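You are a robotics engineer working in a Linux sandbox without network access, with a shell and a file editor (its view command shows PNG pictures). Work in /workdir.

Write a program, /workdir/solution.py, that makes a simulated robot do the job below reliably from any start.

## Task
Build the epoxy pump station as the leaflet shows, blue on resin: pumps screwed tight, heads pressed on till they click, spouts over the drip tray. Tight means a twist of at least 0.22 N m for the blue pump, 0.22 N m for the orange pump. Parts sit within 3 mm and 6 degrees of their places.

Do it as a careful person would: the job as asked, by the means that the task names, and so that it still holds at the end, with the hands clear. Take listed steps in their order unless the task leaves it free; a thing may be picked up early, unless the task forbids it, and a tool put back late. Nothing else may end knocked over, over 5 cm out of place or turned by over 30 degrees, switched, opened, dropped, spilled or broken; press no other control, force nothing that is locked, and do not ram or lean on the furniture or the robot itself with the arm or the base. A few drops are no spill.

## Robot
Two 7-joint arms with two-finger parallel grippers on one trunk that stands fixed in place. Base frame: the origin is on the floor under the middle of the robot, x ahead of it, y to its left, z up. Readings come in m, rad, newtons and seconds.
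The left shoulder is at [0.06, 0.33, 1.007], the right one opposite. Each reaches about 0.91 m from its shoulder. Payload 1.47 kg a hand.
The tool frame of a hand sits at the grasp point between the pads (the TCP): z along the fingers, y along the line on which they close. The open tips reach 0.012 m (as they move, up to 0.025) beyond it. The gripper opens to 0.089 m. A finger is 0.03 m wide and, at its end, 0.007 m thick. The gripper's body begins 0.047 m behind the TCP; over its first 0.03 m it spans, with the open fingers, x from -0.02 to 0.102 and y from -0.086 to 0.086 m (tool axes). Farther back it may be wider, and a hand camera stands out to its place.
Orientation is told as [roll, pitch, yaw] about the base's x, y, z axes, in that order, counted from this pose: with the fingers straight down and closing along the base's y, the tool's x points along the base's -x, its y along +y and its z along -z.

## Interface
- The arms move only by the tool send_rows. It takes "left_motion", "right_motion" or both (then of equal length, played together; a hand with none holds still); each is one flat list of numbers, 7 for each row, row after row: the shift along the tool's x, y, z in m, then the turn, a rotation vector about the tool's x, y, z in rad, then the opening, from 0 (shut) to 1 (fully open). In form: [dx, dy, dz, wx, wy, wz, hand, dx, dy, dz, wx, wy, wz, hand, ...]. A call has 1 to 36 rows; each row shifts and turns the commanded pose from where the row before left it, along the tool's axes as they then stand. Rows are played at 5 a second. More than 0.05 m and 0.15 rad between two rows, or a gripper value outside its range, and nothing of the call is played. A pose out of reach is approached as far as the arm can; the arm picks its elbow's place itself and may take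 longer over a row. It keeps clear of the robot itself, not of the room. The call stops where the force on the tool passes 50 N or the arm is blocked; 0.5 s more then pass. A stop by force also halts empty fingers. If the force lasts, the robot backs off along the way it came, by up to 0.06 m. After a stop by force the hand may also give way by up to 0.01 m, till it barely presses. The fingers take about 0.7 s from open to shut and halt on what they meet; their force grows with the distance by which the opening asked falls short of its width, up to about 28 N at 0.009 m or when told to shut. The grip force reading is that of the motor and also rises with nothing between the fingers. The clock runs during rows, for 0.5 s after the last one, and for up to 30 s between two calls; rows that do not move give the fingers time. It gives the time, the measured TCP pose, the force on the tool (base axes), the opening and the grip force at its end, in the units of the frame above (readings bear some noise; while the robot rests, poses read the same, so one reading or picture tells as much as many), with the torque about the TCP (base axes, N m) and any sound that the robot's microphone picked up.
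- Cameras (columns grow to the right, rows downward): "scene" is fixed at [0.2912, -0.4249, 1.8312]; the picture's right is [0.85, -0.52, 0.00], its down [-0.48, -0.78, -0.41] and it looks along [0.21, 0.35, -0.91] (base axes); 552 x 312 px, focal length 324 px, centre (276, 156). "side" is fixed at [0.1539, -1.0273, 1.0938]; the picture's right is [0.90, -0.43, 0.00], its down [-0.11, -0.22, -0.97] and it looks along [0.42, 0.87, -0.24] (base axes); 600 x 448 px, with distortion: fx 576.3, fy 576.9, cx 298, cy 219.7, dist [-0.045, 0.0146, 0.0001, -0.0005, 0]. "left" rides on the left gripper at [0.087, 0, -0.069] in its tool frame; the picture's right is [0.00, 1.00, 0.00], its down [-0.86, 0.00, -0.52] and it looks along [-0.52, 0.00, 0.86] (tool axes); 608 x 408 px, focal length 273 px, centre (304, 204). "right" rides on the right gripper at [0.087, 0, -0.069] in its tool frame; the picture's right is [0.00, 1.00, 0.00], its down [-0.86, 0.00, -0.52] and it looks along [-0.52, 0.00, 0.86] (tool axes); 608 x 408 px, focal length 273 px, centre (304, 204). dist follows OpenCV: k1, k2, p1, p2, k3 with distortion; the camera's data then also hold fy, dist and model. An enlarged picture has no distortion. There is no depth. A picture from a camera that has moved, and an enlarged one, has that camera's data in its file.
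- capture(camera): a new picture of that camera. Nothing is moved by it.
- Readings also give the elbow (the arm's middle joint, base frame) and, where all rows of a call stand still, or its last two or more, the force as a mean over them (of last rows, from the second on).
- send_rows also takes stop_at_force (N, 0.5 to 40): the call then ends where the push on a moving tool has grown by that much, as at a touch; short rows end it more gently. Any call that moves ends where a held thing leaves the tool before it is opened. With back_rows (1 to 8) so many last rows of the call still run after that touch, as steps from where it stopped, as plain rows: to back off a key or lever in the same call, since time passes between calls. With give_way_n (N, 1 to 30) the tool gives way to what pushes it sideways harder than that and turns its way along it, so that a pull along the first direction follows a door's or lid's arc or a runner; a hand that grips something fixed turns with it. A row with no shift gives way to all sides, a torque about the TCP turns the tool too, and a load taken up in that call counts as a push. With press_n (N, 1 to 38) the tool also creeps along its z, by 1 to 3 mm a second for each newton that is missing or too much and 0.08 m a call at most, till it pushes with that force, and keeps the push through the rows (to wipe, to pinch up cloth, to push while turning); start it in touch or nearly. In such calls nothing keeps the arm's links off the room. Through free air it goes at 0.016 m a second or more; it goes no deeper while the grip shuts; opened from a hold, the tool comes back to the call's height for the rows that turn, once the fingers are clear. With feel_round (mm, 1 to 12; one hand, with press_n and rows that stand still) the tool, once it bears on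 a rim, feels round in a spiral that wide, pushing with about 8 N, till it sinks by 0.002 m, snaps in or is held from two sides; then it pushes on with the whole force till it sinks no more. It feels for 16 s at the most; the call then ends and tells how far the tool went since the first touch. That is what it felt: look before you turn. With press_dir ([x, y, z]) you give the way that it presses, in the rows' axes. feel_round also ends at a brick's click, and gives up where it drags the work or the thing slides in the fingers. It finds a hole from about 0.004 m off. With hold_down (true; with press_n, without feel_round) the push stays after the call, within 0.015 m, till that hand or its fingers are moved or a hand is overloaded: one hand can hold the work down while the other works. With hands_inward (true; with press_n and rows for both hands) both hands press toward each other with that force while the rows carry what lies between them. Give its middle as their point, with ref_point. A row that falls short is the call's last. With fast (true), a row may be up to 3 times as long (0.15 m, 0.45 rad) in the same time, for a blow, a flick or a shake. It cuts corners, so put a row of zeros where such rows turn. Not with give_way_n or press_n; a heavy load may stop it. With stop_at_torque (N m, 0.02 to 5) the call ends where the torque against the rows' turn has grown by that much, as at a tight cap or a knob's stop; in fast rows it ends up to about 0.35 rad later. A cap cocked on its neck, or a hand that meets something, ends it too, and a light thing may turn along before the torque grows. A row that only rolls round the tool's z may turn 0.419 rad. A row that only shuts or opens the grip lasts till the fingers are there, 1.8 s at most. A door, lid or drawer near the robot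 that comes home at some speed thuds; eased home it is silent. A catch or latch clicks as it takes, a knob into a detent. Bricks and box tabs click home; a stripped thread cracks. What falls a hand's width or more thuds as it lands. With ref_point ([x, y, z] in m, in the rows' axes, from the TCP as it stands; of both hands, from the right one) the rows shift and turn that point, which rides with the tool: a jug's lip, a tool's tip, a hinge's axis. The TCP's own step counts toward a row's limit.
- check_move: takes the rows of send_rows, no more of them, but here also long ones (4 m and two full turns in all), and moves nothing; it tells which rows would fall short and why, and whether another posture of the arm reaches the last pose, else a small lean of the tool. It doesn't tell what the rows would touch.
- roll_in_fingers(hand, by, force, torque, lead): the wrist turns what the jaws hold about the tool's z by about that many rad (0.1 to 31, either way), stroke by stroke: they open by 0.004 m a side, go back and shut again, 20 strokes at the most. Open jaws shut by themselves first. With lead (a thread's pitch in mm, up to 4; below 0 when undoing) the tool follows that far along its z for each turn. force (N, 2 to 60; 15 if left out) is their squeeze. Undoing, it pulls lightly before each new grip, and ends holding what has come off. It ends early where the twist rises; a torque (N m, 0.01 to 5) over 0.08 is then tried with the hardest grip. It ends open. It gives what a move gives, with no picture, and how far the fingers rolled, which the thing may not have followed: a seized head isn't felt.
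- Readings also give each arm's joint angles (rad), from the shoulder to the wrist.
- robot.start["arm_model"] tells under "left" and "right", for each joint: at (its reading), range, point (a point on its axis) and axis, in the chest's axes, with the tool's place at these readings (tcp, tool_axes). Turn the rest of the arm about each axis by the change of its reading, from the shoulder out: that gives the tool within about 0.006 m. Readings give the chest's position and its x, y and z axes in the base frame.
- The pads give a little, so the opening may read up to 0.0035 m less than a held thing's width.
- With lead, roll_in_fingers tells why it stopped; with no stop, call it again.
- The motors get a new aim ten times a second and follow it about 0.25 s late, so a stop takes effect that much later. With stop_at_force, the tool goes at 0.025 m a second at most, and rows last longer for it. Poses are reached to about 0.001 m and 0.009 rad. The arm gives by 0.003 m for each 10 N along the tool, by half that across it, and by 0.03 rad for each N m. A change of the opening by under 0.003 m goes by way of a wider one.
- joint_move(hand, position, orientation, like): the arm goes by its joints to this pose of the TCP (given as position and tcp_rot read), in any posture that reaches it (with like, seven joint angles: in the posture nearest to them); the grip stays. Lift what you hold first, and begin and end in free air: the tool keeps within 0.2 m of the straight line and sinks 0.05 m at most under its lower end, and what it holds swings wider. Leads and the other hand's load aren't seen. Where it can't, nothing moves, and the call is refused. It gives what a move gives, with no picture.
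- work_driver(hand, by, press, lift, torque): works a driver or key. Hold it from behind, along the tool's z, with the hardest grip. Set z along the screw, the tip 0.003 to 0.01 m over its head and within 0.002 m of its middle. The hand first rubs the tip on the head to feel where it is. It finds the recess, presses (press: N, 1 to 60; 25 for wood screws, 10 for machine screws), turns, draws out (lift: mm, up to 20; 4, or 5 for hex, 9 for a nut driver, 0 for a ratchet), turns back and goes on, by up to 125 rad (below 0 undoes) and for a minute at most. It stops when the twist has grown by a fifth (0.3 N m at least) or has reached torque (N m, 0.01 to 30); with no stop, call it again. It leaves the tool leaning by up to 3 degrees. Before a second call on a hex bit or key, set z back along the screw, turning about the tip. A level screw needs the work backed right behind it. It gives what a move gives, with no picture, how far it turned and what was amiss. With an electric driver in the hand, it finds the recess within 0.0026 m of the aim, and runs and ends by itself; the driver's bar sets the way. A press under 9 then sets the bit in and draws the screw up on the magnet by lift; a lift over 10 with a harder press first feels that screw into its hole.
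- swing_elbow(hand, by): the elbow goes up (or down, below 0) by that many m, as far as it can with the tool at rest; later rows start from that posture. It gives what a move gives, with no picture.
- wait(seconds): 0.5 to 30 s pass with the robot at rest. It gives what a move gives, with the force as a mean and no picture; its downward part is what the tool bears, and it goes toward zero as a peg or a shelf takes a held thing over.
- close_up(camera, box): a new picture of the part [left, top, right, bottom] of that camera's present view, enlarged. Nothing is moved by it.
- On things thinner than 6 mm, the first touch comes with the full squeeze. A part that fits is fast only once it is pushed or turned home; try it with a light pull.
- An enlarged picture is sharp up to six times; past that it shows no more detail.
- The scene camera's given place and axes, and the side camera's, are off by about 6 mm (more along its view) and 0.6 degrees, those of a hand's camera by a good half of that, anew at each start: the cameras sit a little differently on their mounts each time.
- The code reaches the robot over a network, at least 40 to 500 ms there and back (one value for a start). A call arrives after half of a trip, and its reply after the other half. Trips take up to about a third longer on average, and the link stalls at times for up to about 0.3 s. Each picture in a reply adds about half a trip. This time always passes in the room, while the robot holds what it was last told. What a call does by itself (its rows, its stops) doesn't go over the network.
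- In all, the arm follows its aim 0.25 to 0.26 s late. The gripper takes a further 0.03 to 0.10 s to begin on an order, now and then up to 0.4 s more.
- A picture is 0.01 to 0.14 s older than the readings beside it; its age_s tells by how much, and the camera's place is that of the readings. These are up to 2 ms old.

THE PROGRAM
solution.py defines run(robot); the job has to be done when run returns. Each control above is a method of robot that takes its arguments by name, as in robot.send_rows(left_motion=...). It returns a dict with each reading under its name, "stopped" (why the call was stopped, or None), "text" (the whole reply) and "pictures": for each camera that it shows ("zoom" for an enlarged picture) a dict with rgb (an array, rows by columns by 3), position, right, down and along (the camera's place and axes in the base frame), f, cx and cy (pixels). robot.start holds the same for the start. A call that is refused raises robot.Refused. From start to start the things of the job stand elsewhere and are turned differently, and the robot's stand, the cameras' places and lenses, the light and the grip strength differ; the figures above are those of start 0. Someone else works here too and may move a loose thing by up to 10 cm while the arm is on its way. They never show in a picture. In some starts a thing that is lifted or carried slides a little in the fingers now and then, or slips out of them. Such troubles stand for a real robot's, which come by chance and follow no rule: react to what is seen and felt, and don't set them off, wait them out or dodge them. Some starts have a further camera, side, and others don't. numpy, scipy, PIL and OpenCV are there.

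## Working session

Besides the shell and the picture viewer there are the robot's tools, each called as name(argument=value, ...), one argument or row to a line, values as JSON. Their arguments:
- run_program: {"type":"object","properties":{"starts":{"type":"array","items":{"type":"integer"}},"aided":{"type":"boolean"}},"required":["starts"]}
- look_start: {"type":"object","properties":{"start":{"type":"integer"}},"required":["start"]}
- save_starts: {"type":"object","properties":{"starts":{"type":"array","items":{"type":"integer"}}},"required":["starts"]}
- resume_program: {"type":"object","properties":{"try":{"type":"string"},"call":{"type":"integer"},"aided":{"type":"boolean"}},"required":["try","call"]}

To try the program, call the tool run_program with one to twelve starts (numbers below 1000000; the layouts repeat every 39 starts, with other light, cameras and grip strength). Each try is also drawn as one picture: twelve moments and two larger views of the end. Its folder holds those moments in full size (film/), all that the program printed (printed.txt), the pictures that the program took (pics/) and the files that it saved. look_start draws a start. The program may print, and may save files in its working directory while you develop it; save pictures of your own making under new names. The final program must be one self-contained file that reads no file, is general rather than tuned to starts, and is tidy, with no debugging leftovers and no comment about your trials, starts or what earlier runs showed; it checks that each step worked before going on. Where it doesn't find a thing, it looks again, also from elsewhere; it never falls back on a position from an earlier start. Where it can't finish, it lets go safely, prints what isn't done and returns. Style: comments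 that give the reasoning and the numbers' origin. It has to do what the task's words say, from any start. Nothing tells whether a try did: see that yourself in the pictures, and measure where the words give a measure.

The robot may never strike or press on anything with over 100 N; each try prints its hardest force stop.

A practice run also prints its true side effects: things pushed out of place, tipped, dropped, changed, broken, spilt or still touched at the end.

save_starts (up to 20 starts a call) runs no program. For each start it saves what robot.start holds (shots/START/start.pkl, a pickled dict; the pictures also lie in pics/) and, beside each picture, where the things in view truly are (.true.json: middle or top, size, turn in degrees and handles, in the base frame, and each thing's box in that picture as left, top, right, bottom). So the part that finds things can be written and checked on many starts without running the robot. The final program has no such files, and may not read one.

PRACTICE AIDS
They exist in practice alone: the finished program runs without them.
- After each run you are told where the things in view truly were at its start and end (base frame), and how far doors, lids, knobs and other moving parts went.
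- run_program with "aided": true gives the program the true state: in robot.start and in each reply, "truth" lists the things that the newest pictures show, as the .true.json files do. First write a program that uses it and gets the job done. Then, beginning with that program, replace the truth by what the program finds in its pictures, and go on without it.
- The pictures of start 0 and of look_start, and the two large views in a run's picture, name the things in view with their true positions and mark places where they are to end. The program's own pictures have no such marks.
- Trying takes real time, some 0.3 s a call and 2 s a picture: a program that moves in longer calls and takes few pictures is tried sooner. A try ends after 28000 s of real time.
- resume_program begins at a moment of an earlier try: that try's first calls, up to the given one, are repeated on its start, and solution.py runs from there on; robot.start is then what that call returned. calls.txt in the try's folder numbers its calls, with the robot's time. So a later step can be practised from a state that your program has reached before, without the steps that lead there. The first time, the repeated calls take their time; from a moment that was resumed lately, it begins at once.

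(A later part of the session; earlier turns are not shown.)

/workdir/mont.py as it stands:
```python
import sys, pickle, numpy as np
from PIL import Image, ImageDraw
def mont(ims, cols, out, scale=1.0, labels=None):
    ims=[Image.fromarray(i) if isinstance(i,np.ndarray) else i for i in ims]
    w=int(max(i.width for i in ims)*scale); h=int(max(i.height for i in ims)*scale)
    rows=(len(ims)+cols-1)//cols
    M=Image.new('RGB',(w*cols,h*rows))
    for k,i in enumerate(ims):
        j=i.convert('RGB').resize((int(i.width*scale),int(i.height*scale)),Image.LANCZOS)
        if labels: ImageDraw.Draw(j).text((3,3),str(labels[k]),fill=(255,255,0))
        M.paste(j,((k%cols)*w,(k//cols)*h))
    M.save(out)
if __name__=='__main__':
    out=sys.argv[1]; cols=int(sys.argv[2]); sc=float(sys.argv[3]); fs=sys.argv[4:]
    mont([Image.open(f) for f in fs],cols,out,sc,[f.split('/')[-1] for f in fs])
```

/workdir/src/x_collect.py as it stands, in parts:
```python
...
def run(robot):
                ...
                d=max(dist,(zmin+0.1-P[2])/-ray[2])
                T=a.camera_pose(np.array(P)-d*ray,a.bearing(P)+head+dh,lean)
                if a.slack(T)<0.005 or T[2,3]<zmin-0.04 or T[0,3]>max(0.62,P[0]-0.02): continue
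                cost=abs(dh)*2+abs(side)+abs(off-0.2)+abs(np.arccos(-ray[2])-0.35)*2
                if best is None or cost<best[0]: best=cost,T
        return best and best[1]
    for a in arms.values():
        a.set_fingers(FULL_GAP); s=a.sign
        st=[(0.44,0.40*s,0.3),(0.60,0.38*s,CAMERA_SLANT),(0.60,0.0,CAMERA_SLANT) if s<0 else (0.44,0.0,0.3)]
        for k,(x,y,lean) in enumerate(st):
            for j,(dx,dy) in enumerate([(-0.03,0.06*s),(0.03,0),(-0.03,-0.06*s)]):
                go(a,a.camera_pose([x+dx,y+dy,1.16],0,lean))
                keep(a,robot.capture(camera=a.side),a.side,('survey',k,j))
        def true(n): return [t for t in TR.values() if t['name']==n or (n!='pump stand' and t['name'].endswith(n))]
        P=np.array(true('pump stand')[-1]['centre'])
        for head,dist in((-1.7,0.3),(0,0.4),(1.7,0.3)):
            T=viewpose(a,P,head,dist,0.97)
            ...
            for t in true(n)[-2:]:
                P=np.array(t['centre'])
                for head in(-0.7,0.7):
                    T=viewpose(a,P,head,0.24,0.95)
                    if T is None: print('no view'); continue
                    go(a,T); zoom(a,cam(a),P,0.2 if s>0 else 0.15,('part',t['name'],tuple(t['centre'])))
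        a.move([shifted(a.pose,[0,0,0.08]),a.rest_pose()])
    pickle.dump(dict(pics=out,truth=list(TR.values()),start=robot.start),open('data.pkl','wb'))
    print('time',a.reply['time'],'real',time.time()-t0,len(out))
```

```bash
cd /workdir; head -32 runs/015*/printed.txt | cut -c1-200; python3 -c "
import pickle,glob
from mont import mont
d=pickle.load(open(glob.glob('runs/015*/data.pkl')[0],'rb'))
P=[c for c in d['pics'] if c['tag'][0]=='survey' and c['tag'][2]==1]
mont([c['rgb'] for c in P],3,'tmp/m.png',0.8)
P=[c for c in d['pics'] if c['tag'][0]!='survey']
mont([c['rgb'] for c in P],6,'tmp/m2.png',0.45)
"
```

```text
left 3.9 None [-0.682 -0.398 -0.021  1.991 -0.003  1.548  0.   ] [0.3299 0.5605 1.1203]
right 7.5 None [-0.668 -0.398 -0.028  1.991 -0.01   1.55   0.003] [ 0.3301 -0.5603  1.1204]
left [0.35 0.46 1.07] slack 0.077 err [ 0.3 -0.4  0.3] [ 5.1 -5.  -0.4] q [-0.44 -0.79 -0.05  2.48  0.1   1.19 -0.51] None
left [0.41 0.4  1.07] slack 0.110 err [ 0.3  1.3 -0.3] [-1.5  0.  -1.5] q [-0.38 -0.67  0.11  2.42  0.17  1.11 -0.34] None
left [0.35 0.34 1.07] slack 0.042 err [-0.5 -1.2 -0.1] [ 0.5  2.  -1.5] q [-0.33 -0.96  0.18  2.56  0.22  1.24 -0.25] None
left [0.53 0.44 1.06] slack 0.111 err [-0.6  0.2  1.3] [-1.4 -1.5  5.7] q [-0.34 -0.34  0.06  2.33  0.27  0.64 -0.46] None
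left [0.59 0.38 1.06] slack 0.103 err [ 0.2  1.2 -1.2] [0.1 0.5 3.1] q [-0.32 -0.19  0.21  2.19  0.17  0.6  -0.23] None
left [0.53 0.32 1.06] slack 0.106 err [ 0.  -1.7  1.1] [ 4.9  1.5 -4.8] q [-0.3  -0.42  0.3   2.39  0.2   0.61 -0.12] None
left [0.35 0.06 1.07] slack 0.170 err [ 0.1  0.2 -1.9] [-1.9  2.  -3.4] q [-0.11 -0.68  0.74  2.25  0.3   1.17  0.49] None
left [ 0.41 -0.    1.07] slack 0.187 err [-0.   1.5 -0.6] [-4.4 -0.   4.4] q [-0.35 -0.38  1.04  2.    0.15  1.1   0.64] None
left [ 0.35 -0.06  1.07] slack 0.173 err [-0.8  0.4  0.3] [ 0.8 -4.   0.6] q [-0.34 -0.39  1.19  1.94  0.15  1.16  0.81] None
left [ 0.52 -0.03  1.  ] slack 0.082 err [-1.5  0.1 -0.7] [ 3.  -4.  -0.8] q [-0.08  0.56  1.03  1.45 -0.48  1.39 -1.36] None
left [ 0.57 -0.04  1.07] slack 0.007 err [ 0.8 -0.1  0.2] [-2.  -2.   2.2] q [ 0.35  0.72  0.61  0.8  -0.39  1.7   0.15] None
left [0.54 0.01 1.  ] slack 0.082 err [ 0.2  0.2 -0.6] [-2.  4. -6.] q [ 0.27  0.39  0.41  1.47 -0.16  1.32  1.77] None
left [0.49 0.23 0.98] slack 0.190 err [-1.  -0.7  0.4] [-7.  -0.   2.8] q [-0.1  -0.12  0.32  2.12  0.04  1.14 -0.71] None
left [0.49 0.25 0.98] slack 0.190 err [0.1 1.3 1.4] [2.  0.  2.7] q [-0.18 -0.12  0.35  2.12  0.04  1.13  0.64] None
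left [0.55 0.3  0.98] slack 0.173 err [-0.4 -0.1 -0.5] [ 5. -2. -3.] q [-0.19  0.05  0.27  1.94 -0.02  1.15 -0.68] None
left [0.55 0.3  0.98] slack 0.173 err [-0.4  0.4 -0.1] [-2.  -2.   2.8] q [-0.15  0.05  0.22  1.94 -0.01  1.15  0.7 ] None
left [0.66 0.13 0.94] slack 0.121 err [-0.5 -0.3 -1.5] [6.1 2.  1.4] q [-0.41  0.44  0.7   1.83  0.34  0.61 -1.17] None
left [0.61 0.02 0.94] slack 0.121 err [ 0.6 -0.1 -0.9] [-6.1 -5.  -1.3] q [ 0.81  0.36 -0.21  1.8  -0.62  0.7   1.34] None
right [ 0.35 -0.46  1.07] slack 0.077 err [0.1 0.3 0.1] [3.5 2.  1.5] q [-0.44 -0.8  -0.06  2.49  0.1   1.18 -0.51] None
right [ 0.41 -0.4   1.07] slack 0.110 err [ 0.5 -0.  -0.3] [-10.1  -0.    0.4] q [-0.38 -0.68  0.11  2.42  0.16  1.1  -0.33] None
right [ 0.35 -0.34  1.07] slack 0.042 err [-0.8  0.2  0.3] [ 3.1  2.  -3.4] q [-0.33 -0.96  0.18  2.56  0.22  1.24 -0.25] None
right [ 0.53 -0.44  1.06] slack 0.111 err [-1.4  1.3  1.9] [ 4.8 -1.5  0.4] q [-0.34 -0.34  0.06  2.33  0.28  0.64 -0.46] None
right [ 0.59 -0.38  1.06] slack 0.103 err [ 1.8 -0.3 -0.8] [-4.9  1.5  4.8] q [-0.32 -0.18  0.21  2.19  0.16  0.6  -0.21] None
right [ 0.53 -0.32  1.06] slack 0.106 err [-0.9 -0.4  0.4] [ 0.3  2.5 -0.5] q [-0.3  -0.42  0.3   2.39  0.2   0.61 -0.13] None
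right [ 0.53 -0.06  1.06] slack 0.134 err [-1.  -0.2 -1.1] [ 0.3  0.5 -0.5] q [-0.41 -0.2   0.96  2.09 -0.2   0.71  0.7 ] None
right [ 0.59 -0.    1.06] slack 0.133 err [-0.3 -0.8  1. ] [-0.2 -6.5 -3.1] q [-0.25  0.33  1.04  1.7  -0.79  0.97  1.07] None
right [0.53 0.06 1.06] slack 0.133 err [-0.1  1.  -0.1] [-0.8 -3.5 -0.4] q [-0.12  0.32  1.08  1.71 -0.82  1.05  1.23] None
right [ 0.54 -0.03  1.  ] slack 0.096 err [ 0.  -0.4  0. ] [ 7. -2.  3.] q [-0.18  0.44  0.92  1.54 -0.36  1.32  1.89] None
right [0.57 0.01 1.07] slack 0.020 err [ 0.  -0.9  0.8] [ 2.  -5.   0.8] q [ 0.07  0.77  1.08  0.94 -0.67  1.74  0.29] None
right [0.52 0.   1.  ] slack 0.096 err [-0.6  0.   0.2] [-5.  -7.  -2.2] q [-0.33  0.84  1.49  1.5  -0.85  1.56 -1.16] None
```

View /workdir/tmp/m.png

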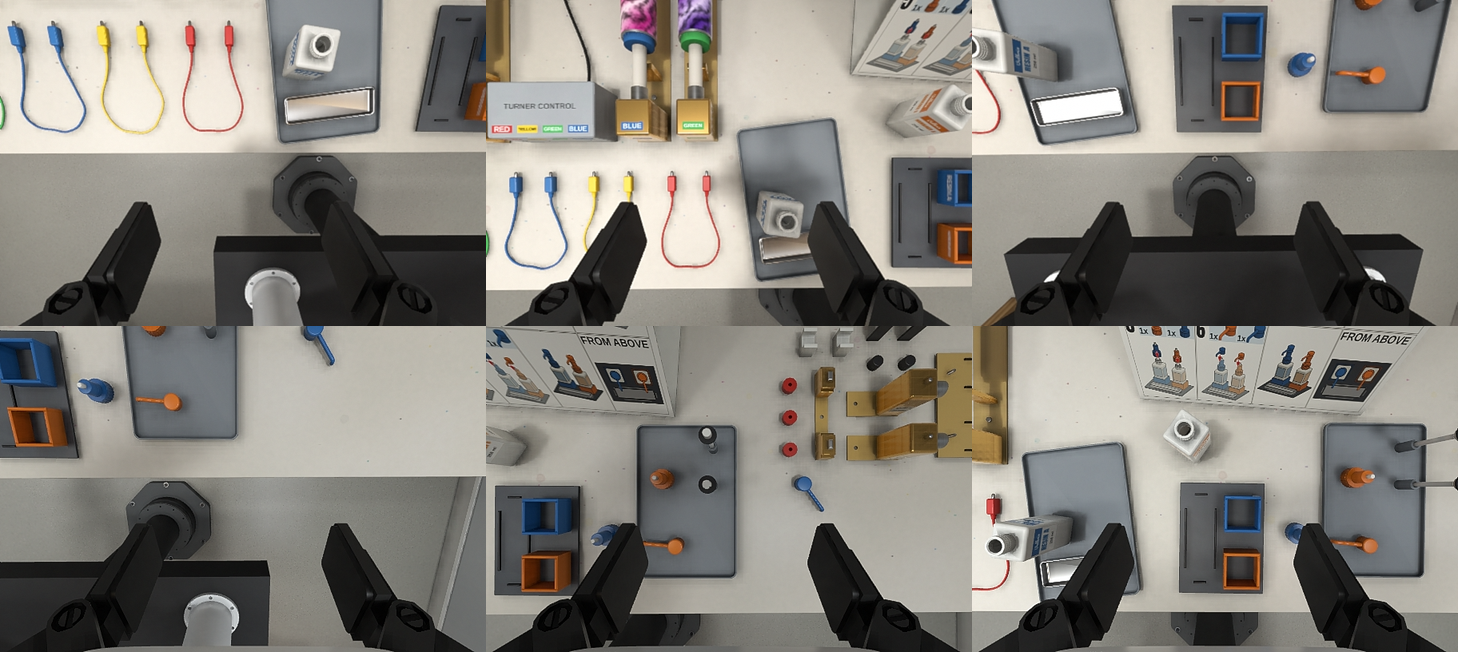

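View /workdir/tmp/m2.png

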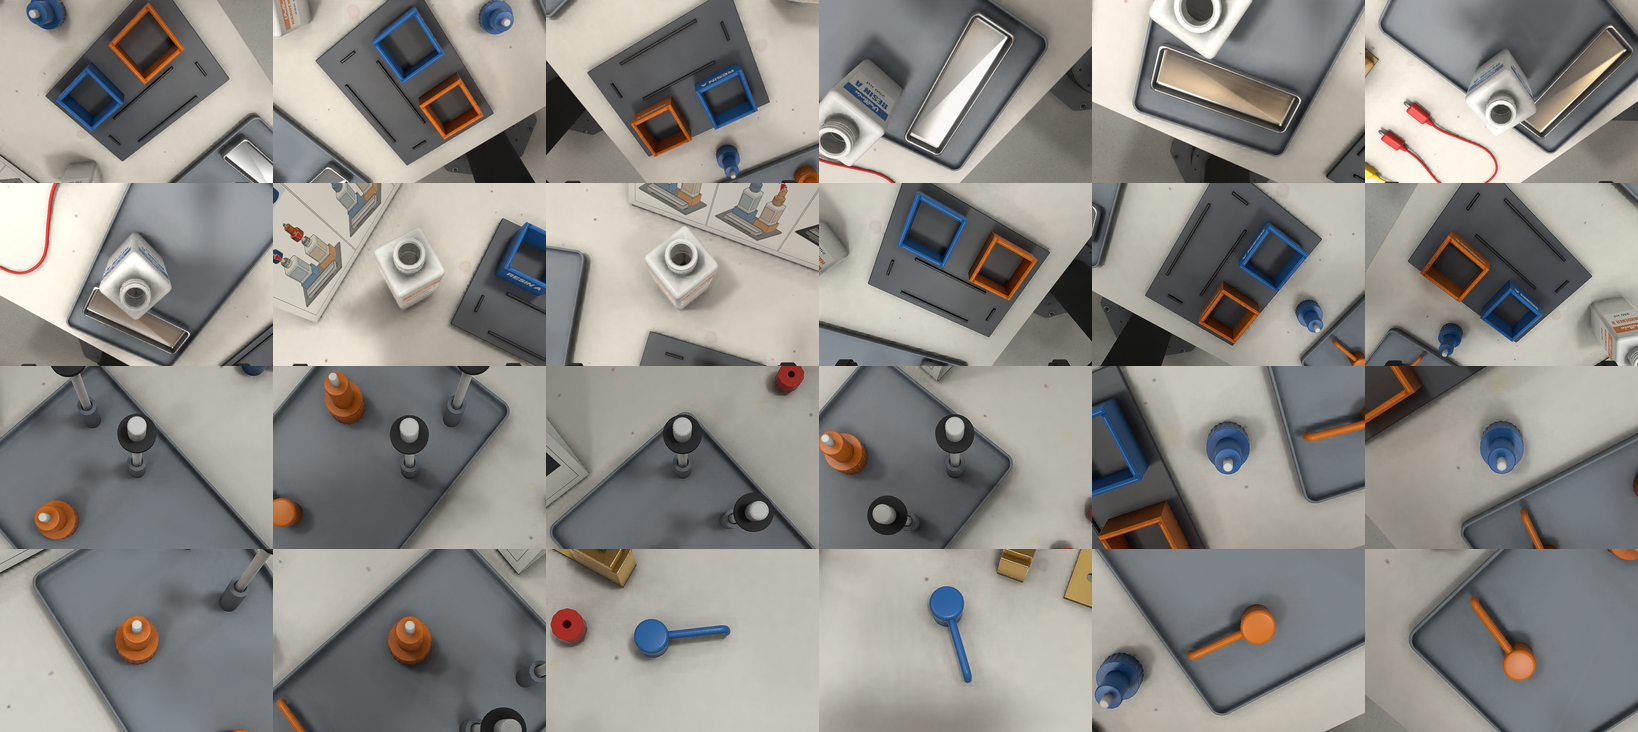

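```bash
cd /workdir/src; sed -i 's/(0.44,0.40\*s,0.3)/(0.46,0.40*s,0.42)/; s/(0.44,0.0,0.3)/(0.46,0.0,0.42)/; s/(0.60,0.38\*s,CAMERA_SLANT)/(0.63,0.36*s,CAMERA_SLANT)/; s/(0.60,0.0,CAMERA_SLANT)/(0.63,0.0,CAMERA_SLANT)/' x_collect.py
sed -i "s/^    print('time',a.reply/    print('\\\\n'*60)\n    print('time',a.reply/" x_collect.py; tail -3 x_collect.py; cat a_base.py c_arm.py x_collect.py > ../solution.py
```

```text
    pickle.dump(dict(pics=out,truth=list(TR.values()),start=robot.start),open('data.pkl','wb'))
    print('\n'*60)
    print('time',a.reply['time'],'real',time.time()-t0,len(out))
```

run_program(
  starts=[1,2,3,4,5,6],
  aided=true,
)

```text
start 1: the program ran to its end; ended at 163 s after 90 calls; force stops 0; side effects: none; picture: runs/016_start1/film.png
truly, at the start (base frame, m): pump stand middle [0.679, -0.176, 0.761], turned -81.0 degrees; steel drip tray middle [0.51, -0.069, 0.748], turned -96.0 degrees; resin dispenser bottle middle [0.639, 0.126, 0.805], turned 136.0 degrees; dip tube middle [0.673, -0.46, 0.807], turned -91.0 degrees; hardener dispenser bottle middle [0.728, 0.132, 0.805], turned 167.0 degrees; dip tube middle [0.743, -0.462, 0.807], turned -91.0 degrees; blue pump middle [0.47, -0.269, 0.771], turned 6.0 degrees; blue pump head middle [0.587, -0.502, 0.752], turned -157.0 degrees; orange pump middle [0.53, -0.229, 0.771], turned -10.0 degrees; orange pump head middle [0.786, -0.41, 0.756], turned 83.0 degrees; bottle tray middle [0.637, 0.114, 0.746], turned -89.0 degrees; red lead middle [0.536, 0.353, 0.743]; red plug middle [0.64, 0.32, 0.747], turned -90.0 degrees
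truly, at the end (base frame, m): pump stand middle [0.679, -0.176, 0.761], turned -81.0 degrees; steel drip tray middle [0.51, -0.069, 0.748], turned -96.0 degrees; resin dispenser bottle middle [0.639, 0.126, 0.805], turned 136.0 degrees; dip tube middle [0.673, -0.46, 0.807], turned -91.0 degrees; hardener dispenser bottle middle [0.728, 0.132, 0.805], turned 167.0 degrees; dip tube middle [0.743, -0.462, 0.807], turned -91.0 degrees; blue pump middle [0.47, -0.269, 0.771], turned 6.0 degrees; blue pump head middle [0.587, -0.502, 0.752], turned -157.0 degrees; orange pump middle [0.53, -0.229, 0.771], turned -10.0 degrees; orange pump head middle [0.786, -0.41, 0.756], turned 83.0 degrees; yellow lead middle [0.536, 0.501, 0.743]
 0.6  -0.12] None
right [ 0.56 -0.3   1.06] slack 0.103 err [-1.7  0.8 -0.6] [ 0.9  3.5 -6.5] q [-0.26 -0.31  0.3   2.31  0.11  0.59 -0.02] None
right [ 0.56 -0.06  1.06] slack 0.132 err [ 0.8 -1.1  0.1] [-3.8  0.5  1.4] q [-0.31 -0.02  0.88  1.98 -0.4   0.75  0.82] None
right [ 0.62 -0.    1.06] slack 0.112 err [1.3 0.1 0.1] [-3.8 -1.5  1.4] q [-0.08  0.38  0.85  1.59 -0.76  0.97  1.02] None
right [0.56 0.06 1.06] slack 0.116 err [1.2 0.8 1.4] [ 6.8 -3.5 -3.1] q [ 0.04  0.35  0.86  1.62 -0.78  1.02  1.15] None
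right [ 0.58 -0.09  0.97] slack 0.068 err [-0.8  1.2 -1.1] [2.5 1.  8.3] q [ 0.23  0.57  0.55  1.35 -0.68  1.62  2.3 ] None
right [ 0.55 -0.21  1.04] slack 0.076 err [-1.3  1.4 -1.1] [ 2.4 -1.  -6.4] q [ 0.11 -0.3   0.12  2.38  0.09  0.46 -0.08] None
right [ 0.63 -0.3   0.97] slack 0.068 err [1.  0.4 2.4] [-0.5  3.   4.6] q [ 0.07  0.53 -0.27  1.37  0.56  1.56 -2.21] None
right [ 0.61 -0.38  0.94] slack 0.112 err [ 1.9 -0.2 -0.6] [-2.1 -1.  -2.8] q [ 0.47  0.13 -0.46  2.11 -0.71  0.67  1.45] None
right [ 0.59 -0.51  0.94] slack 0.112 err [-0.3  0.8 -0.7] [ 1.   6.  -2.9] q [-0.01  0.13 -0.46  2.1   0.87  0.74 -1.56] None
right [ 0.68 -0.39  0.94] slack 0.119 err [-1.1 -0.2  1.2] [-8.5 -2.   2.2] q [ 0.99  0.63 -1.12  1.88  0.14  0.59  0.86] None
right [ 0.66 -0.51  0.94] slack 0.119 err [0.8 0.8 0.1] [1.2 2.  1.2] q [-0.24  0.33 -0.19  1.83  0.81  0.77 -1.46] None
right [ 0.48 -0.28  0.98] slack 0.190 err [-1.3  0.2 -0.1] [-2.   4.  -3.7] q [ 0.16 -0.16 -0.03  2.18 -0.01  1.13  0.69] None
right [ 0.48 -0.26  0.98] slack 0.190 err [0.4 1.3 1.1] [4.  2.  3.1] q [ 0.27 -0.15 -0.1   2.17 -0.01  1.13 -0.67] None
right [ 0.54 -0.23  0.98] slack 0.171 err [-0.9 -0.  -0.6] [-3.   2.  -6.7] q [ 0.24  0.06 -0.04  1.93 -0.    1.15  0.68] None
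right [ 0.54 -0.22  0.98] slack 0.171 err [-0.2 -0.2 -0.1] [-3.   2.   4.1] q [ 0.22  0.06  0.01  1.94 -0.    1.15 -0.68] None
right [ 0.6  -0.52  0.98] slack 0.100 err [ 1. -0.  0.] [-0.  -2.  -1.9] q [-0.    0.36 -0.41  1.57  0.15  1.25  0.58] None
right [ 0.6  -0.49  0.98] slack 0.100 err [-0.5 -0.7 -0.5] [-4.  -2.   1.9] q [-0.12  0.33 -0.21  1.58  0.06  1.24 -0.72] None
right [ 0.71 -0.33  0.94] slack 0.126 err [-0.4 -0.8 -0.6] [ 3.7 -5.   4.8] q [ 0.51  0.44 -0.47  1.75 -0.45  0.67  1.24] None
right [ 0.69 -0.47  0.94] slack 0.126 err [-0.   1.5 -0.8] [ 2.4 -5.  -3.6] q [-0.73  0.44  0.46  1.74  0.45  0.68 -1.24] None





























































time 162.5 real 172.82908248901367 42

start 2: the program ran to its end; ended at 167 s after 90 calls; force stops 0; side effects: none; picture: runs/016_start2/film.png
truly, at the start (base frame, m): pump stand middle [0.567, -0.073, 0.761], turned -96.0 degrees; steel drip tray middle [0.394, 0.245, 0.752], turned -81.0 degrees; resin dispenser bottle middle [0.358, 0.037, 0.801], turned 41.0 degrees; dip tube middle [0.515, -0.36, 0.807], turned -90.0 degrees; hardener dispenser bottle middle [0.536, 0.236, 0.805], turned 115.0 degrees; dip tube middle [0.585, -0.36, 0.807], turned -90.0 degrees; blue pump middle [0.444, -0.274, 0.775], turned 81.0 degrees; blue pump head middle [0.331, -0.148, 0.752], turned -163.0 degrees; orange pump middle [0.654, -0.374, 0.771], turned -136.0 degrees; orange pump head middle [0.409, -0.08, 0.752], turned -143.0 degrees; bottle tray middle [0.477, 0.259, 0.746], turned -81.0 degrees; pump station leaflet middle [0.785, -0.053, 0.873], turned -89.0 degrees; spinner motor middle [0.605, -0.671, 0.788], turned -90.0 degrees; red plug middle [0.49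, 0.42, 0.747], turned -90.0 degrees; thumb nut middle [0.6, -0.495, 0.75], turned -90.0 degrees
truly, at the end (base frame, m): pump stand middle [0.567, -0.073, 0.761], turned -96.0 degrees; steel drip tray middle [0.394, 0.245, 0.752], turned -81.0 degrees; resin dispenser bottle middle [0.358, 0.037, 0.801], turned 41.0 degrees; dip tube middle [0.515, -0.36, 0.807], turned -90.0 degrees; hardener dispenser bottle middle [0.536, 0.236, 0.805], turned 115.0 degrees; dip tube middle [0.585, -0.36, 0.807], turned -90.0 degrees; blue pump middle [0.444, -0.274, 0.775], turned 81.0 degrees; blue pump head middle [0.331, -0.148, 0.752], turned -163.0 degrees; orange pump middle [0.654, -0.374, 0.771], turned -136.0 degrees; orange pump head middle [0.409, -0.08, 0.752], turned -143.0 degrees; yellow lead middle [0.386, 0.601, 0.743]; red lead middle [0.386, 0.453, 0.743]; yellow plug middle [0.49, 0.568, 0.747], turned -90.0 degrees; red plug middle [0.49, 0.486, 0.747], turned -90.0 degrees; yellow plug middle [0.489, 0.634, 0.747], turned -90.0 degrees; red plug middle [0.49, 0.42, 0.747], turned -90.0 degrees
-0.12] None
right [ 0.56 -0.3   1.06] slack 0.103 err [-0.8  2.  -1.3] [-2.2 -1.5  0.3] q [-0.3  -0.31  0.34  2.3   0.13  0.6  -0.03] None
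right [ 0.56 -0.06  1.06] slack 0.132 err [ 1.  -2.5 -0.8] [-2.2 -1.5  0.3] q [-0.28 -0.02  0.86  1.97 -0.4   0.76  0.81] None
right [ 0.62 -0.    1.06] slack 0.112 err [-0.4  1.9  2.3] [ 0.2 -1.5 -0.3] q [-0.07  0.37  0.83  1.61 -0.75  0.95  1.01] None
right [0.56 0.06 1.06] slack 0.116 err [-0.1 -1.2 -1.7] [-0.2  0.5  0.3] q [ 0.04  0.35  0.88  1.62 -0.79  1.04  1.17] None
right [ 0.57 -0.09  1.  ] slack 0.095 err [-0.1 -0.8 -0.2] [-0.  -5.  -2.3] q [-0.16  0.39  0.72  1.54 -0.26  1.31  1.83] None
right [ 0.61 -0.05  1.07] slack 0.019 err [-0.8  0.6  0.4] [2.  4.  2.6] q [-0.01  0.69  0.91  0.98 -0.53  1.67  0.24] None
right [ 0.55 -0.05  1.  ] slack 0.095 err [-0.1  0.   0.2] [-0.  -3.  -5.4] q [-0.42  0.71  1.34  1.51 -0.7   1.47 -1.24] None
right [ 0.51 -0.36  0.98] slack 0.189 err [-1.9  1.6  0.7] [ 5.  -0.  -1.2] q [-1.87  0.23  1.89  2.07 -0.23  1.15  0.88] None
right [ 0.51 -0.36  0.98] slack 0.189 err [ 2.2  0.9 -0.9] [-2.  -6.   3.6] q [-1.62  0.48  1.75  2.02 -0.5   1.26 -0.3 ] None
right [ 0.58 -0.36  0.98] slack 0.140 err [ 0.3  1.  -0.1] [2.  0.  0.5] q [-1.03  0.35  1.12  1.78 -0.33  1.22  0.93] None
right [ 0.58 -0.36  0.98] slack 0.140 err [-0.3 -0.8  0.1] [-2.   2.   4.3] q [-1.18  0.56  1.39  1.76 -0.56  1.31 -0.3 ] None
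right [ 0.45 -0.28  0.98] slack 0.189 err [ 0.7 -0.   1.2] [-2.   0.  -2.6] q [-1.95  0.45  2.2   2.25 -0.38  1.2   1.  ] None
right [ 0.45 -0.27  0.98] slack 0.189 err [-0.6 -0.4 -1.9] [2.  0.  2.2] q [-1.66  0.67  2.05  2.22 -0.6   1.32 -0.17] None
right [ 0.58 -0.3   0.94] slack 0.113 err [ 0.8 -0.1  0.5] [-0.9 -5.   1.4] q [-1.96 -0.02  2.15  2.23 -0.78  0.69  1.53] None
right [ 0.57 -0.44  0.94] slack 0.113 err [-0.7 -0.   0.4] [ 3.1  2.  -4.6] q [-1.83  0.98  1.64  2.23 -0.8   0.7  -0.44] None
right [ 0.35 -0.15  0.98] slack 0.165 err [ 0.1 -0.4 -0.7] [-4. -0.  5.] q [-1.93  0.54  2.58  2.42 -0.3   1.21  0.94] None
right [ 0.34 -0.13  0.98] slack 0.165 err [0.7 0.3 1.4] [-6.   2.  -2.2] q [-1.62  0.64  2.4   2.41 -0.44  1.25 -0.26] None
right [ 0.43 -0.08  0.98] slack 0.189 err [1.  0.  1.3] [ 2.  -5.   4.2] q [-1.7   0.13  2.32  2.1  -0.1   1.13  0.75] None
right [ 0.41 -0.06  0.98] slack 0.189 err [ 0.1 -0.3 -1.3] [-2. -5. -5.] q [-1.56  0.15  2.25  2.1  -0.13  1.15 -0.57] None





























































time 166.9 real 179.93739461898804 42

start 3: the program ran to its end; ended at 203 s after 90 calls; force stops 0; side effects: none; picture: runs/016_start3/film.png
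truly, at the start (base frame, m): pump stand middle [0.517, -0.089, 0.761], turned 4.0 degrees; steel drip tray middle [0.45, 0.196, 0.752], turned -71.0 degrees; resin dispenser bottle middle [0.398, 0.066, 0.801], turned -74.0 degrees; dip tube middle [0.565, -0.36, 0.807], turned -90.0 degrees; hardener dispenser bottle middle [0.613, 0.239, 0.805], turned 123.0 degrees; dip tube middle [0.635, -0.36, 0.807], turned -90.0 degrees; blue pump middle [0.723, -0.377, 0.771], turned -58.0 degrees; blue pump head middle [0.414, -0.353, 0.757], turned -35.0 degrees; orange pump middle [0.68, -0.144, 0.771], turned 27.0 degrees; orange pump head middle [0.544, -0.465, 0.752], turned 96.0 degrees; bottle tray middle [0.531, 0.223, 0.746], turned -71.0 degrees; pump tray middle [0.535, -0.31, 0.76], turned -90.0 degrees; red plug middle [0.54, 0.42, 0.747], turned -90.0 degrees
truly, at the end (base frame, m): pump stand middle [0.517, -0.089, 0.761], turned 4.0 degrees; steel drip tray middle [0.45, 0.196, 0.752], turned -71.0 degrees; resin dispenser bottle middle [0.398, 0.066, 0.801], turned -74.0 degrees; dip tube middle [0.565, -0.36, 0.807], turned -90.0 degrees; hardener dispenser bottle middle [0.613, 0.239, 0.805], turned 123.0 degrees; dip tube middle [0.635, -0.36, 0.807], turned -90.0 degrees; blue pump middle [0.723, -0.377, 0.771], turned -58.0 degrees; blue pump head middle [0.414, -0.353, 0.757], turned -35.0 degrees; orange pump middle [0.68, -0.144, 0.771], turned 27.0 degrees; orange pump head middle [0.544, -0.465, 0.752], turned 96.0 degrees; yellow lead middle [0.436, 0.601, 0.743]; red lead middle [0.436, 0.453, 0.743]; yellow plug middle [0.54, 0.568, 0.747], turned -90.0 degrees; red plug middle [0.54, 0.486, 0.747], turned -90.0 degrees; yellow plug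 middle [0.539, 0.634, 0.747], turned -90.0 degrees
.13] None
right [ 0.56 -0.3   1.06] slack 0.103 err [ 0.1 -0.4 -0.8] [-1.8  1.5  1.4] q [-0.26 -0.31  0.31  2.3   0.11  0.6  -0.01] None
right [ 0.56 -0.06  1.06] slack 0.132 err [ 0.2  0.4 -0.1] [-0.8  1.5 -0.3] q [-0.24 -0.03  0.81  1.99 -0.39  0.74  0.8 ] None
right [ 0.62 -0.    1.06] slack 0.112 err [-1.6 -0.5  0.2] [-1.8 -5.5  3.1] q [-0.09  0.38  0.86  1.6  -0.76  0.97  1.02] None
right [0.56 0.06 1.06] slack 0.116 err [ 1.4  2.  -0.4] [8.8 1.5 0.3] q [ 0.03  0.34  0.87  1.63 -0.78  1.01  1.16] None
right [ 0.53 -0.11  1.  ] slack 0.141 err [-0.3  0.2 -0.8] [-3.   3.  -0.1] q [-0.24  0.17  0.74  1.78 -0.13  1.24  1.75] None
right [ 0.56 -0.07  1.07] slack 0.063 err [ 0.   0.2 -0. ] [ 0.   4.  -0.3] q [-0.2   0.45  0.94  1.34 -0.36  1.52  0.22] None
right [ 0.5  -0.07  1.  ] slack 0.141 err [ 0.4  0.8 -1.8] [ 4.  -2.  -3.3] q [-0.63  0.46  1.4   1.75 -0.47  1.33 -1.32] None
right [ 0.56 -0.36  0.98] slack 0.158 err [-1.5  2.1  1.8] [4.  0.  2.3] q [-0.98  0.18  0.98  1.88 -0.16  1.16  0.82] None
right [ 0.56 -0.36  0.98] slack 0.158 err [0.8 0.3 0.3] [-3.  -3.   0.1] q [-1.14  0.28  1.2   1.86 -0.28  1.2  -0.49] None
right [ 0.56 -0.29  0.94] slack 0.112 err [-0.3 -0.5  0.2] [ 0.9 -1.   4.5] q [-1.36 -0.73  1.49  2.32  0.45  0.56  0.66] None
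right [ 0.56 -0.42  0.94] slack 0.112 err [-0.8  1.2 -1.2] [ 2.5 -1.  -2.2] q [-0.7  -0.03  0.37  2.28  0.82  0.71 -1.57] None
right [ 0.65 -0.3   0.94] slack 0.116 err [-0.4 -2.   0.8] [2.8 0.  3.2] q [-0.41  0.27  0.64  1.96 -0.95  0.82  1.58] None
right [ 0.64 -0.44  0.94] slack 0.116 err [-1.   0.4 -1.8] [ 2.8 -3.  -1.1] q [-1.51  0.68  1.35  2.02 -0.31  0.58 -0.75] None
right [ 0.58 -0.1   0.94] slack 0.115 err [-1.3 -1.8  0.5] [-7.6  2.   0.9] q [-0.35  0.3   0.99  2.01 -1.04  0.9   1.65] None
right [ 0.62 -0.23  0.94] slack 0.115 err [1.4 1.2 0.8] [ 3.6  4.  -0.9] q [-1.25  0.94  1.51  2.05 -0.73  0.69 -0.48] None
right [ 0.43 -0.37  0.98] slack 0.187 err [-0.5  1.4 -0.5] [ 2.  -0.  -2.3] q [-2.2   0.6   2.26  2.33 -0.47  1.26  1.08] None
right [ 0.43 -0.34  0.98] slack 0.187 err [0.4 0.9 0.7] [ 0.  -1.   1.5] q [-1.87  0.81  2.12  2.3  -0.68  1.4  -0.07] None
right [ 0.55 -0.48  0.98] slack 0.147 err [-0.8  0.1 -0.3] [-5.   4.   3.6] q [-1.4   0.4   1.28  1.8  -0.41  1.25  0.98] None
right [ 0.56 -0.46  0.98] slack 0.147 err [ 0.6  0.8 -1.7] [ 2.   4.  -1.6] q [-1.43  0.65  1.5   1.77 -0.66  1.37 -0.22] None





























































time 202.8 real 207.8993480205536 42

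start 4: the program ran to its end; ended at 184 s after 90 calls; force stops 0; side effects: none; picture: runs/016_start4/film.png
truly, at the start (base frame, m): pump stand middle [0.651, -0.004, 0.761], turned 56.0 degrees; steel drip tray middle [0.5, 0.26, 0.752], turned -90.0 degrees; resin dispenser bottle middle [0.616, 0.247, 0.805], turned 39.0 degrees; dip tube middle [0.615, -0.31, 0.807], turned -90.0 degrees; hardener dispenser bottle middle [0.658, 0.402, 0.801], turned 173.0 degrees; dip tube middle [0.685, -0.31, 0.807], turned -90.0 degrees; blue pump middle [0.452, -0.066, 0.771], turned 47.0 degrees; blue pump head middle [0.641, -0.375, 0.752], turned 171.0 degrees; orange pump middle [0.486, -0.137, 0.771], turned 94.0 degrees; orange pump head middle [0.451, 0.09, 0.752], turned 92.0 degrees; pump tray middle [0.585, -0.26, 0.76], turned -90.0 degrees; bottle tray middle [0.585, 0.26, 0.746], turned -90.0 degrees; red lead middle [0.486, 0.503, 0.743]
truly, at the end (base frame, m): pump stand middle [0.651, -0.004, 0.761], turned 56.0 degrees; steel drip tray middle [0.5, 0.26, 0.752], turned -90.0 degrees; resin dispenser bottle middle [0.616, 0.247, 0.805], turned 39.0 degrees; dip tube middle [0.615, -0.31, 0.807], turned -90.0 degrees; hardener dispenser bottle middle [0.658, 0.402, 0.801], turned 173.0 degrees; dip tube middle [0.685, -0.31, 0.807], turned -90.0 degrees; blue pump middle [0.452, -0.066, 0.771], turned 47.0 degrees; blue pump head middle [0.641, -0.375, 0.752], turned 171.0 degrees; orange pump middle [0.486, -0.137, 0.771], turned 94.0 degrees; orange pump head middle [0.451, 0.09, 0.752], turned 92.0 degrees; red lead middle [0.486, 0.503, 0.743]; yellow lead middle [0.486, 0.651, 0.743]
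.59 -0.14] None
right [ 0.56 -0.3   1.06] slack 0.103 err [ 0.6 -0.3  0.9] [-2.2  1.5 -1.4] q [-0.26 -0.3   0.31  2.3   0.1   0.59 -0.01] None
right [ 0.56 -0.06  1.06] slack 0.132 err [-0.2  1.  -1.4] [-2.8  0.5  1.4] q [-0.23 -0.03  0.8   1.99 -0.39  0.75  0.8 ] None
right [ 0.62 -0.    1.06] slack 0.112 err [-0.2 -0.2  1.9] [-2.8 -1.5  1.4] q [-0.08  0.38  0.85  1.6  -0.77  0.96  1.02] None
right [0.56 0.06 1.06] slack 0.116 err [ 0.3  0.4 -0.5] [ 2.2  0.5 -0.3] q [ 0.05  0.34  0.86  1.62 -0.78  1.03  1.16] None
right [0.53 0.05 0.97] slack 0.035 err [-0.  -0.2 -0.1] [-0.8 -1.   1.5] q [ 0.52  0.74  0.6   1.1  -0.78  1.72  2.25] None
right [ 0.53 -0.07  1.04] slack 0.075 err [ 1.2 -0.4  0.9] [3.  0.  2.9] q [ 0.09 -0.18  0.41  2.25  0.17  0.46 -0.12] None
right [ 0.63 -0.13  0.97] slack 0.035 err [-0.4 -0.9 -1.3] [ 3.6 -3.  -6.6] q [ 0.03  0.68  0.21  1.13  0.32  1.56 -2.04] None
right [ 0.61 -0.31  0.98] slack 0.113 err [-0.9  0.8 -0.2] [-0.   3.   2.6] q [ 0.22  0.28 -0.21  1.66  0.06  1.21  0.66] None
right [ 0.61 -0.31  0.98] slack 0.113 err [ 1.1 -0.7 -0.1] [-2.  -2.   3.4] q [ 0.08  0.28 -0.05  1.65  0.01  1.22 -0.7 ] None
right [ 0.61 -0.25  0.94] slack 0.112 err [ 0.6  0.1 -0. ] [-0.1 -4.   4.6] q [ 0.36  0.12 -0.09  2.11 -0.77  0.69  1.5 ] None
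right [ 0.61 -0.37  0.94] slack 0.112 err [ 0.3  0.9 -0.2] [ 2.3 -7.  -6.3] q [-0.04  0.12 -0.18  2.1   0.8   0.72 -1.52] None
right [ 0.46 -0.07  0.98] slack 0.178 err [-0.9 -0.6 -1. ] [4.  7.  4.3] q [ 0.27  0.03  0.31  1.97 -0.01  1.14  0.7 ] None
right [ 0.46 -0.05  0.98] slack 0.178 err [ 0.   0.8 -0.3] [ 5.   2.  -5.9] q [ 0.27  0.04  0.34  1.96 -0.01  1.15 -0.68] None
right [ 0.5  -0.14  0.98] slack 0.183 err [0.2 0.3 0.6] [-2. -2.  3.] q [ 0.18  0.02  0.23  1.98 -0.    1.14  0.69] None
right [ 0.49 -0.13  0.98] slack 0.183 err [-0.1 -0.7  0.2] [-4.   0.  -2.2] q [ 0.19  0.02  0.25  1.98 -0.01  1.14 -0.68] None
right [ 0.56 -0.3   0.94] slack 0.115 err [-0.3 -0.1  0.2] [-1.5 -1.  -2.2] q [-0.18 -0.04  0.39  2.28 -0.79  0.7   1.56] None
right [ 0.55 -0.44  0.94] slack 0.115 err [-0.9 -0.1 -0.1] [2.2 7.  2.5] q [ 0.51 -0.06 -0.87  2.29  0.77  0.68 -1.55] None
right [0.47 0.09 0.98] slack 0.083 err [ 1.4 -0.   1.4] [-9.  -2.   5.5] q [ 0.73  0.41  0.09  1.46 -0.04  1.28  0.71] None
right [0.45 0.11 0.98] slack 0.083 err [-0.3  0.7  0.6] [ 2.   3.  -4.5] q [ 0.6   0.42  0.3   1.48 -0.12  1.27 -0.61] None





























































time 183.5 real 195.9565885066986 42

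start 5: the program ran to its end; ended at 164 s after 90 calls; force stops 0; side effects: none; picture: runs/016_start5/film.png
truly, at the start (base frame, m): pump stand middle [0.71, -0.053, 0.761], turned 90.0 degrees; steel drip tray middle [0.568, 0.222, 0.752], turned -88.0 degrees; resin dispenser bottle middle [0.49, 0.004, 0.801], turned -144.0 degrees; dip tube middle [0.687, -0.374, 0.807], turned -86.0 degrees; hardener dispenser bottle middle [0.703, 0.352, 0.801], turned -170.0 degrees; dip tube middle [0.757, -0.369, 0.807], turned -86.0 degrees; blue pump middle [0.535, -0.321, 0.775], turned -91.0 degrees; blue pump head middle [0.55, -0.108, 0.752], turned 172.0 degrees; orange pump middle [0.486, -0.093, 0.771], turned -22.0 degrees; orange pump head middle [0.465, -0.19, 0.752], turned -11.0 degrees; pump tray middle [0.653, -0.327, 0.76], turned -86.0 degrees; bottle tray middle [0.653, 0.224, 0.746], turned -88.0 degrees; red lead middle [0.536, 0.453, 0.743]; red plug middle [0.64, 0.42, 0.747], turned -90.0 degrees
truly, at the end (base frame, m): pump stand middle [0.71, -0.053, 0.761], turned 90.0 degrees; steel drip tray middle [0.568, 0.222, 0.752], turned -88.0 degrees; resin dispenser bottle middle [0.49, 0.004, 0.801], turned -144.0 degrees; dip tube middle [0.687, -0.374, 0.807], turned -86.0 degrees; hardener dispenser bottle middle [0.703, 0.352, 0.801], turned -170.0 degrees; dip tube middle [0.757, -0.369, 0.807], turned -86.0 degrees; blue pump middle [0.535, -0.321, 0.775], turned -91.0 degrees; blue pump head middle [0.55, -0.108, 0.752], turned 172.0 degrees; orange pump middle [0.486, -0.093, 0.771], turned -22.0 degrees; orange pump head middle [0.465, -0.19, 0.752], turned -11.0 degrees; yellow lead middle [0.536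, 0.601, 0.743]; red lead middle [0.536, 0.453, 0.743]
 0.1   0.59 -0.12] None
right [ 0.56 -0.3   1.06] slack 0.103 err [-0.5  2.7 -0.8] [-0.7 -1.5 -2.2] q [-0.27 -0.31  0.31  2.3   0.12  0.6  -0.03] None
right [ 0.56 -0.06  1.06] slack 0.132 err [-2.2 -2.5 -0.6] [2.2 1.5 1.4] q [-0.32 -0.04  0.89  1.99 -0.39  0.74  0.81] None
right [ 0.62 -0.    1.06] slack 0.112 err [0.3 0.8 2.8] [-0.1  0.5 -3.1] q [-0.09  0.38  0.85  1.6  -0.77  0.96  1.02] None
right [0.56 0.06 1.06] slack 0.116 err [-0.7 -1.  -1.7] [-0.1  1.5 -3.1] q [ 0.05  0.34  0.87  1.62 -0.79  1.03  1.16] None
right [0.59 0.01 0.97] slack 0.008 err [0.3 0.7 0.9] [-0.7  3.   3. ] q [ 0.53  0.9   0.51  0.81 -0.81  1.8   2.15] None
right [ 0.59 -0.11  1.04] slack 0.076 err [ 0.9  0.6 -0.3] [8.3 2.  1. ] q [-0.28 -0.08  0.67  2.15  0.13  0.46 -0.1 ] None
right [ 0.68 -0.18  0.97] slack 0.008 err [ 0.  -0.6 -0.6] [-3.   1.   5.5] q [-0.21  0.9   0.61  0.86  0.01  1.63 -1.86] None
right [ 0.62 -0.31  0.94] slack 0.112 err [ 0.1 -0.5 -0. ] [-1.   7.  -2.8] q [ 0.05  0.13  0.12  2.1  -0.82  0.71  1.52] None
right [ 0.61 -0.43  0.94] slack 0.112 err [0.7 0.2 1. ] [ 1.2 -3.   1.1] q [-0.39  0.13  0.09  2.1   0.77  0.69 -1.49] None
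right [ 0.69 -0.3   0.94] slack 0.120 err [-1.6  1.9 -0.7] [-3.8 -1.  -0.3] q [ 0.47  0.34 -0.35  1.85 -0.59  0.68  1.33] None
right [ 0.68 -0.43  0.94] slack 0.120 err [0.9 0.6 0.5] [ 3.8  7.  -1.2] q [-0.74  0.38  0.54  1.85  0.49  0.64 -1.27] None
right [ 0.54 -0.33  0.98] slack 0.177 err [ 0.2 -0.4 -0.2] [ 2.  -0.  -2.5] q [-0.34  0.04  0.35  1.96 -0.01  1.15  0.7 ] None
right [ 0.54 -0.31  0.98] slack 0.177 err [-0.   0.9  0.3] [ 0.  -2.   1.4] q [-0.33  0.04  0.37  1.95 -0.02  1.15 -0.67] None
right [ 0.5  -0.1   0.98] slack 0.165 err [-1.9 -1.1 -0.3] [-3.  -0.   4.3] q [-0.04  0.1   0.56  1.9  -0.06  1.16  0.74] None
right [ 0.49 -0.08  0.98] slack 0.165 err [-1.5  1.9 -0.1] [ 2.  -0.  -3.9] q [-0.07  0.1   0.62  1.9  -0.06  1.16 -0.65] None
right [ 0.57 -0.11  0.98] slack 0.115 err [-0.7 -1.   0.6] [-2.  0. -2.] q [-0.02  0.3   0.49  1.66 -0.15  1.22  0.78] None
right [ 0.56 -0.09  0.98] slack 0.115 err [-0.5  0.7 -0.5] [-3.   2.  -0.2] q [-0.16  0.34  0.71  1.66 -0.23  1.23 -0.52] None
right [ 0.48 -0.2   0.98] slack 0.189 err [-0.5  0.5  0.3] [2.  0.  2.4] q [-0.26 -0.11  0.54  2.11  0.07  1.13  0.62] None
right [ 0.47 -0.17  0.98] slack 0.189 err [0.9 0.6 0.8] [0.  0.  1.2] q [-0.13 -0.1   0.48  2.1   0.05  1.13 -0.71] None





























































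time 163.7 real 183.62009930610657 42

start 6: the program ran to its end; ended at 162 s after 90 calls; force stops 0; side effects: none; picture: runs/016_start6/film.png
truly, at the start (base frame, m): pump stand middle [0.447, 0.179, 0.761], turned -87.0 degrees; steel drip tray middle [0.412, 0.398, 0.752], turned 18.0 degrees; resin dispenser bottle middle [0.278, 0.125, 0.801], turned 133.0 degrees; dip tube middle [0.415, -0.16, 0.807], turned -90.0 degrees; hardener dispenser bottle middle [0.453, 0.491, 0.805], turned -21.0 degrees; dip tube middle [0.485, -0.16, 0.807], turned -90.0 degrees; blue pump middle [0.674, -0.138, 0.771], turned -157.0 degrees; blue pump head middle [0.482, -0.215, 0.752], turned -99.0 degrees; orange pump middle [0.436, -0.292, 0.771], turned 13.0 degrees; orange pump head middle [0.254, -0.082, 0.756], turned -55.0 degrees; pump tray middle [0.385, -0.11, 0.76], turned -90.0 degrees; thumb nut middle [0.5, -0.295, 0.75], turned -90.0 degrees; thumb nut middle [0.56, -0.295, 0.75], turned -90.0 degrees; thumb nut middle [0.62, -0.295, 0.75], turned -90.0 degrees; pump station leaflet middle [0.685, 0.15, 0.873], turned -90.0 degrees; bottle tray middle [0.403, 0.439, 0.746], turned -77.0 degrees
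truly, at the end (base frame, m): pump stand middle [0.447, 0.179, 0.761], turned -87.0 degrees; steel drip tray middle [0.412, 0.398, 0.752], turned 18.0 degrees; resin dispenser bottle middle [0.278, 0.125, 0.801], turned 133.0 degrees; dip tube middle [0.415, -0.16, 0.807], turned -90.0 degrees; hardener dispenser bottle middle [0.453, 0.491, 0.805], turned -21.0 degrees; dip tube middle [0.485, -0.16, 0.807], turned -90.0 degrees; blue pump middle [0.674, -0.138, 0.771], turned -157.0 degrees; blue pump head middle [0.482, -0.215, 0.752], turned -99.0 degrees; orange pump middle [0.436, -0.292, 0.771], turned 13.0 degrees; orange pump head middle [0.254, -0.082, 0.756], turned -55.0 degrees; red plug middle [0.39, 0.62, 0.747], turned -90.0 degrees; spinner motor middle [0.505, -0.471, 0.788], turned -90.0 degrees; red lead middle [0.286, 0.653, 0.743]; red plug middle [0.39, 0.686, 0.747], turned -90.0 degrees; bottle tray middle [0.403, 0.439, 0.746], turned -77.0 degrees; yellow plug middle [0.39, 0.768, 0.747], turned -90.0 degrees
09  0.09  0.59 -0.13] None
right [ 0.56 -0.3   1.06] slack 0.103 err [0.4 0.4 0.6] [ 4.8  3.5 -1.4] q [-0.27 -0.3   0.31  2.3   0.12  0.59 -0.03] None
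right [ 0.56 -0.06  1.06] slack 0.132 err [-1.8  0.1 -0.2] [-1.3  0.5  2.2] q [-0.26 -0.04  0.83  2.   -0.39  0.74  0.81] None
right [ 0.62 -0.    1.06] slack 0.112 err [-1.3 -0.7 -0.4] [-1.3  0.5  2.2] q [-0.1   0.38  0.87  1.6  -0.78  0.97  1.03] None
right [0.56 0.06 1.06] slack 0.116 err [1.1 1.3 0.9] [-1.3  2.5  2.2] q [ 0.03  0.35  0.88  1.62 -0.8   1.03  1.17] None
right [0.46 0.16 1.  ] slack 0.030 err [-1.   0.5 -0.3] [-5.   0.  -7.7] q [ 0.45  0.73  0.78  1.06 -0.49  1.52  1.89] None
right [0.37 0.07 1.04] slack 0.076 err [ 0.   1.5 -0.2] [-0.6  4.   0.9] q [ 0.26 -0.36  0.63  2.36  0.44  0.5  -0.32] None
right [0.43 0.19 1.  ] slack 0.030 err [0.7 0.4 0.9] [5.  2.  1.1] q [ 0.63  0.68  0.57  1.07 -0.35  1.48 -1.5 ] None
right [ 0.41 -0.16  0.98] slack 0.189 err [-0.6  0.3  1.8] [ 5.   4.  -1.8] q [ 0.18 -0.28  0.25  2.28  0.08  1.12  0.63] None
right [ 0.41 -0.16  0.98] slack 0.189 err [-0.   0.6 -0.8] [ 2. -5.  8.] q [ 0.34 -0.26  0.1   2.26  0.03  1.14 -0.72] None
right [ 0.48 -0.16  0.98] slack 0.188 err [ 0.2 -0.5 -0.5] [ 5.   3.  -1.9] q [ 0.2  -0.05  0.18  2.06  0.01  1.13  0.69] None
right [ 0.48 -0.16  0.98] slack 0.188 err [ 0.4  0.1 -0.8] [ 5.  -4.  -3.1] q [ 0.23 -0.04  0.15  2.05  0.01  1.14 -0.71] None
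right [ 0.58 -0.1   0.94] slack 0.115 err [ 0.9 -0.7 -0.2] [-0.4  4.   0.5] q [ 0.33  0.16  0.23  2.06 -0.83  0.73  1.53] None
right [ 0.62 -0.23  0.94] slack 0.115 err [-1.8 -0.1 -0.3] [0.  2.  2.9] q [-0.25  0.16  0.31  2.08  0.73  0.68 -1.47] None
right [ 0.45 -0.3   0.98] slack 0.189 err [-0.9  0.3  0.2] [-4.  -2.  -3.7] q [-0.41 -0.32  0.44  2.29  0.14  1.15  0.55] None
right [ 0.44 -0.28  0.98] slack 0.189 err [ 1.8  0.5 -0.7] [-6.  -0.   7.1] q [-0.18 -0.29  0.28  2.29  0.08  1.13 -0.74] None
right [ 0.5  -0.22  0.98] slack 0.189 err [-1.2  0.4 -0.2] [-0.  -5.  -6.4] q [-0.24 -0.08  0.46  2.07  0.04  1.14  0.64] None
right [ 0.49 -0.2   0.98] slack 0.189 err [0.3 0.9 0. ] [4.  7.  2.4] q [-0.14 -0.07  0.42  2.07  0.04  1.13 -0.7 ] None
right [ 0.27 -0.08  0.98] slack 0.153 err [-3.8 -0.3 -0.2] [-9.  -0.   1.4] q [-0.   -0.7   0.73  2.44  0.45  1.29  0.25] None
right [ 0.25 -0.06  0.98] slack 0.153 err [0.  3.8 1.3] [-4.   3.  -4.6] q [ 0.34 -0.57  0.51  2.46  0.29  1.2  -0.94] None





























































time 162.2 real 183.46300101280212 42
```

```bash
cd /workdir/src; sed -i "s/^    print('\\\\n'\*60)/    print(' '*2100)/" x_collect.py; tail -3 x_collect.py; cat a_base.py c_arm.py x_collect.py > ../solution.py
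```

```text
    pickle.dump(dict(pics=out,truth=list(TR.values()),start=robot.start),open('data.pkl','wb'))
    print(' '*2100)
    print('time',a.reply['time'],'real',time.time()-t0,len(out))
```

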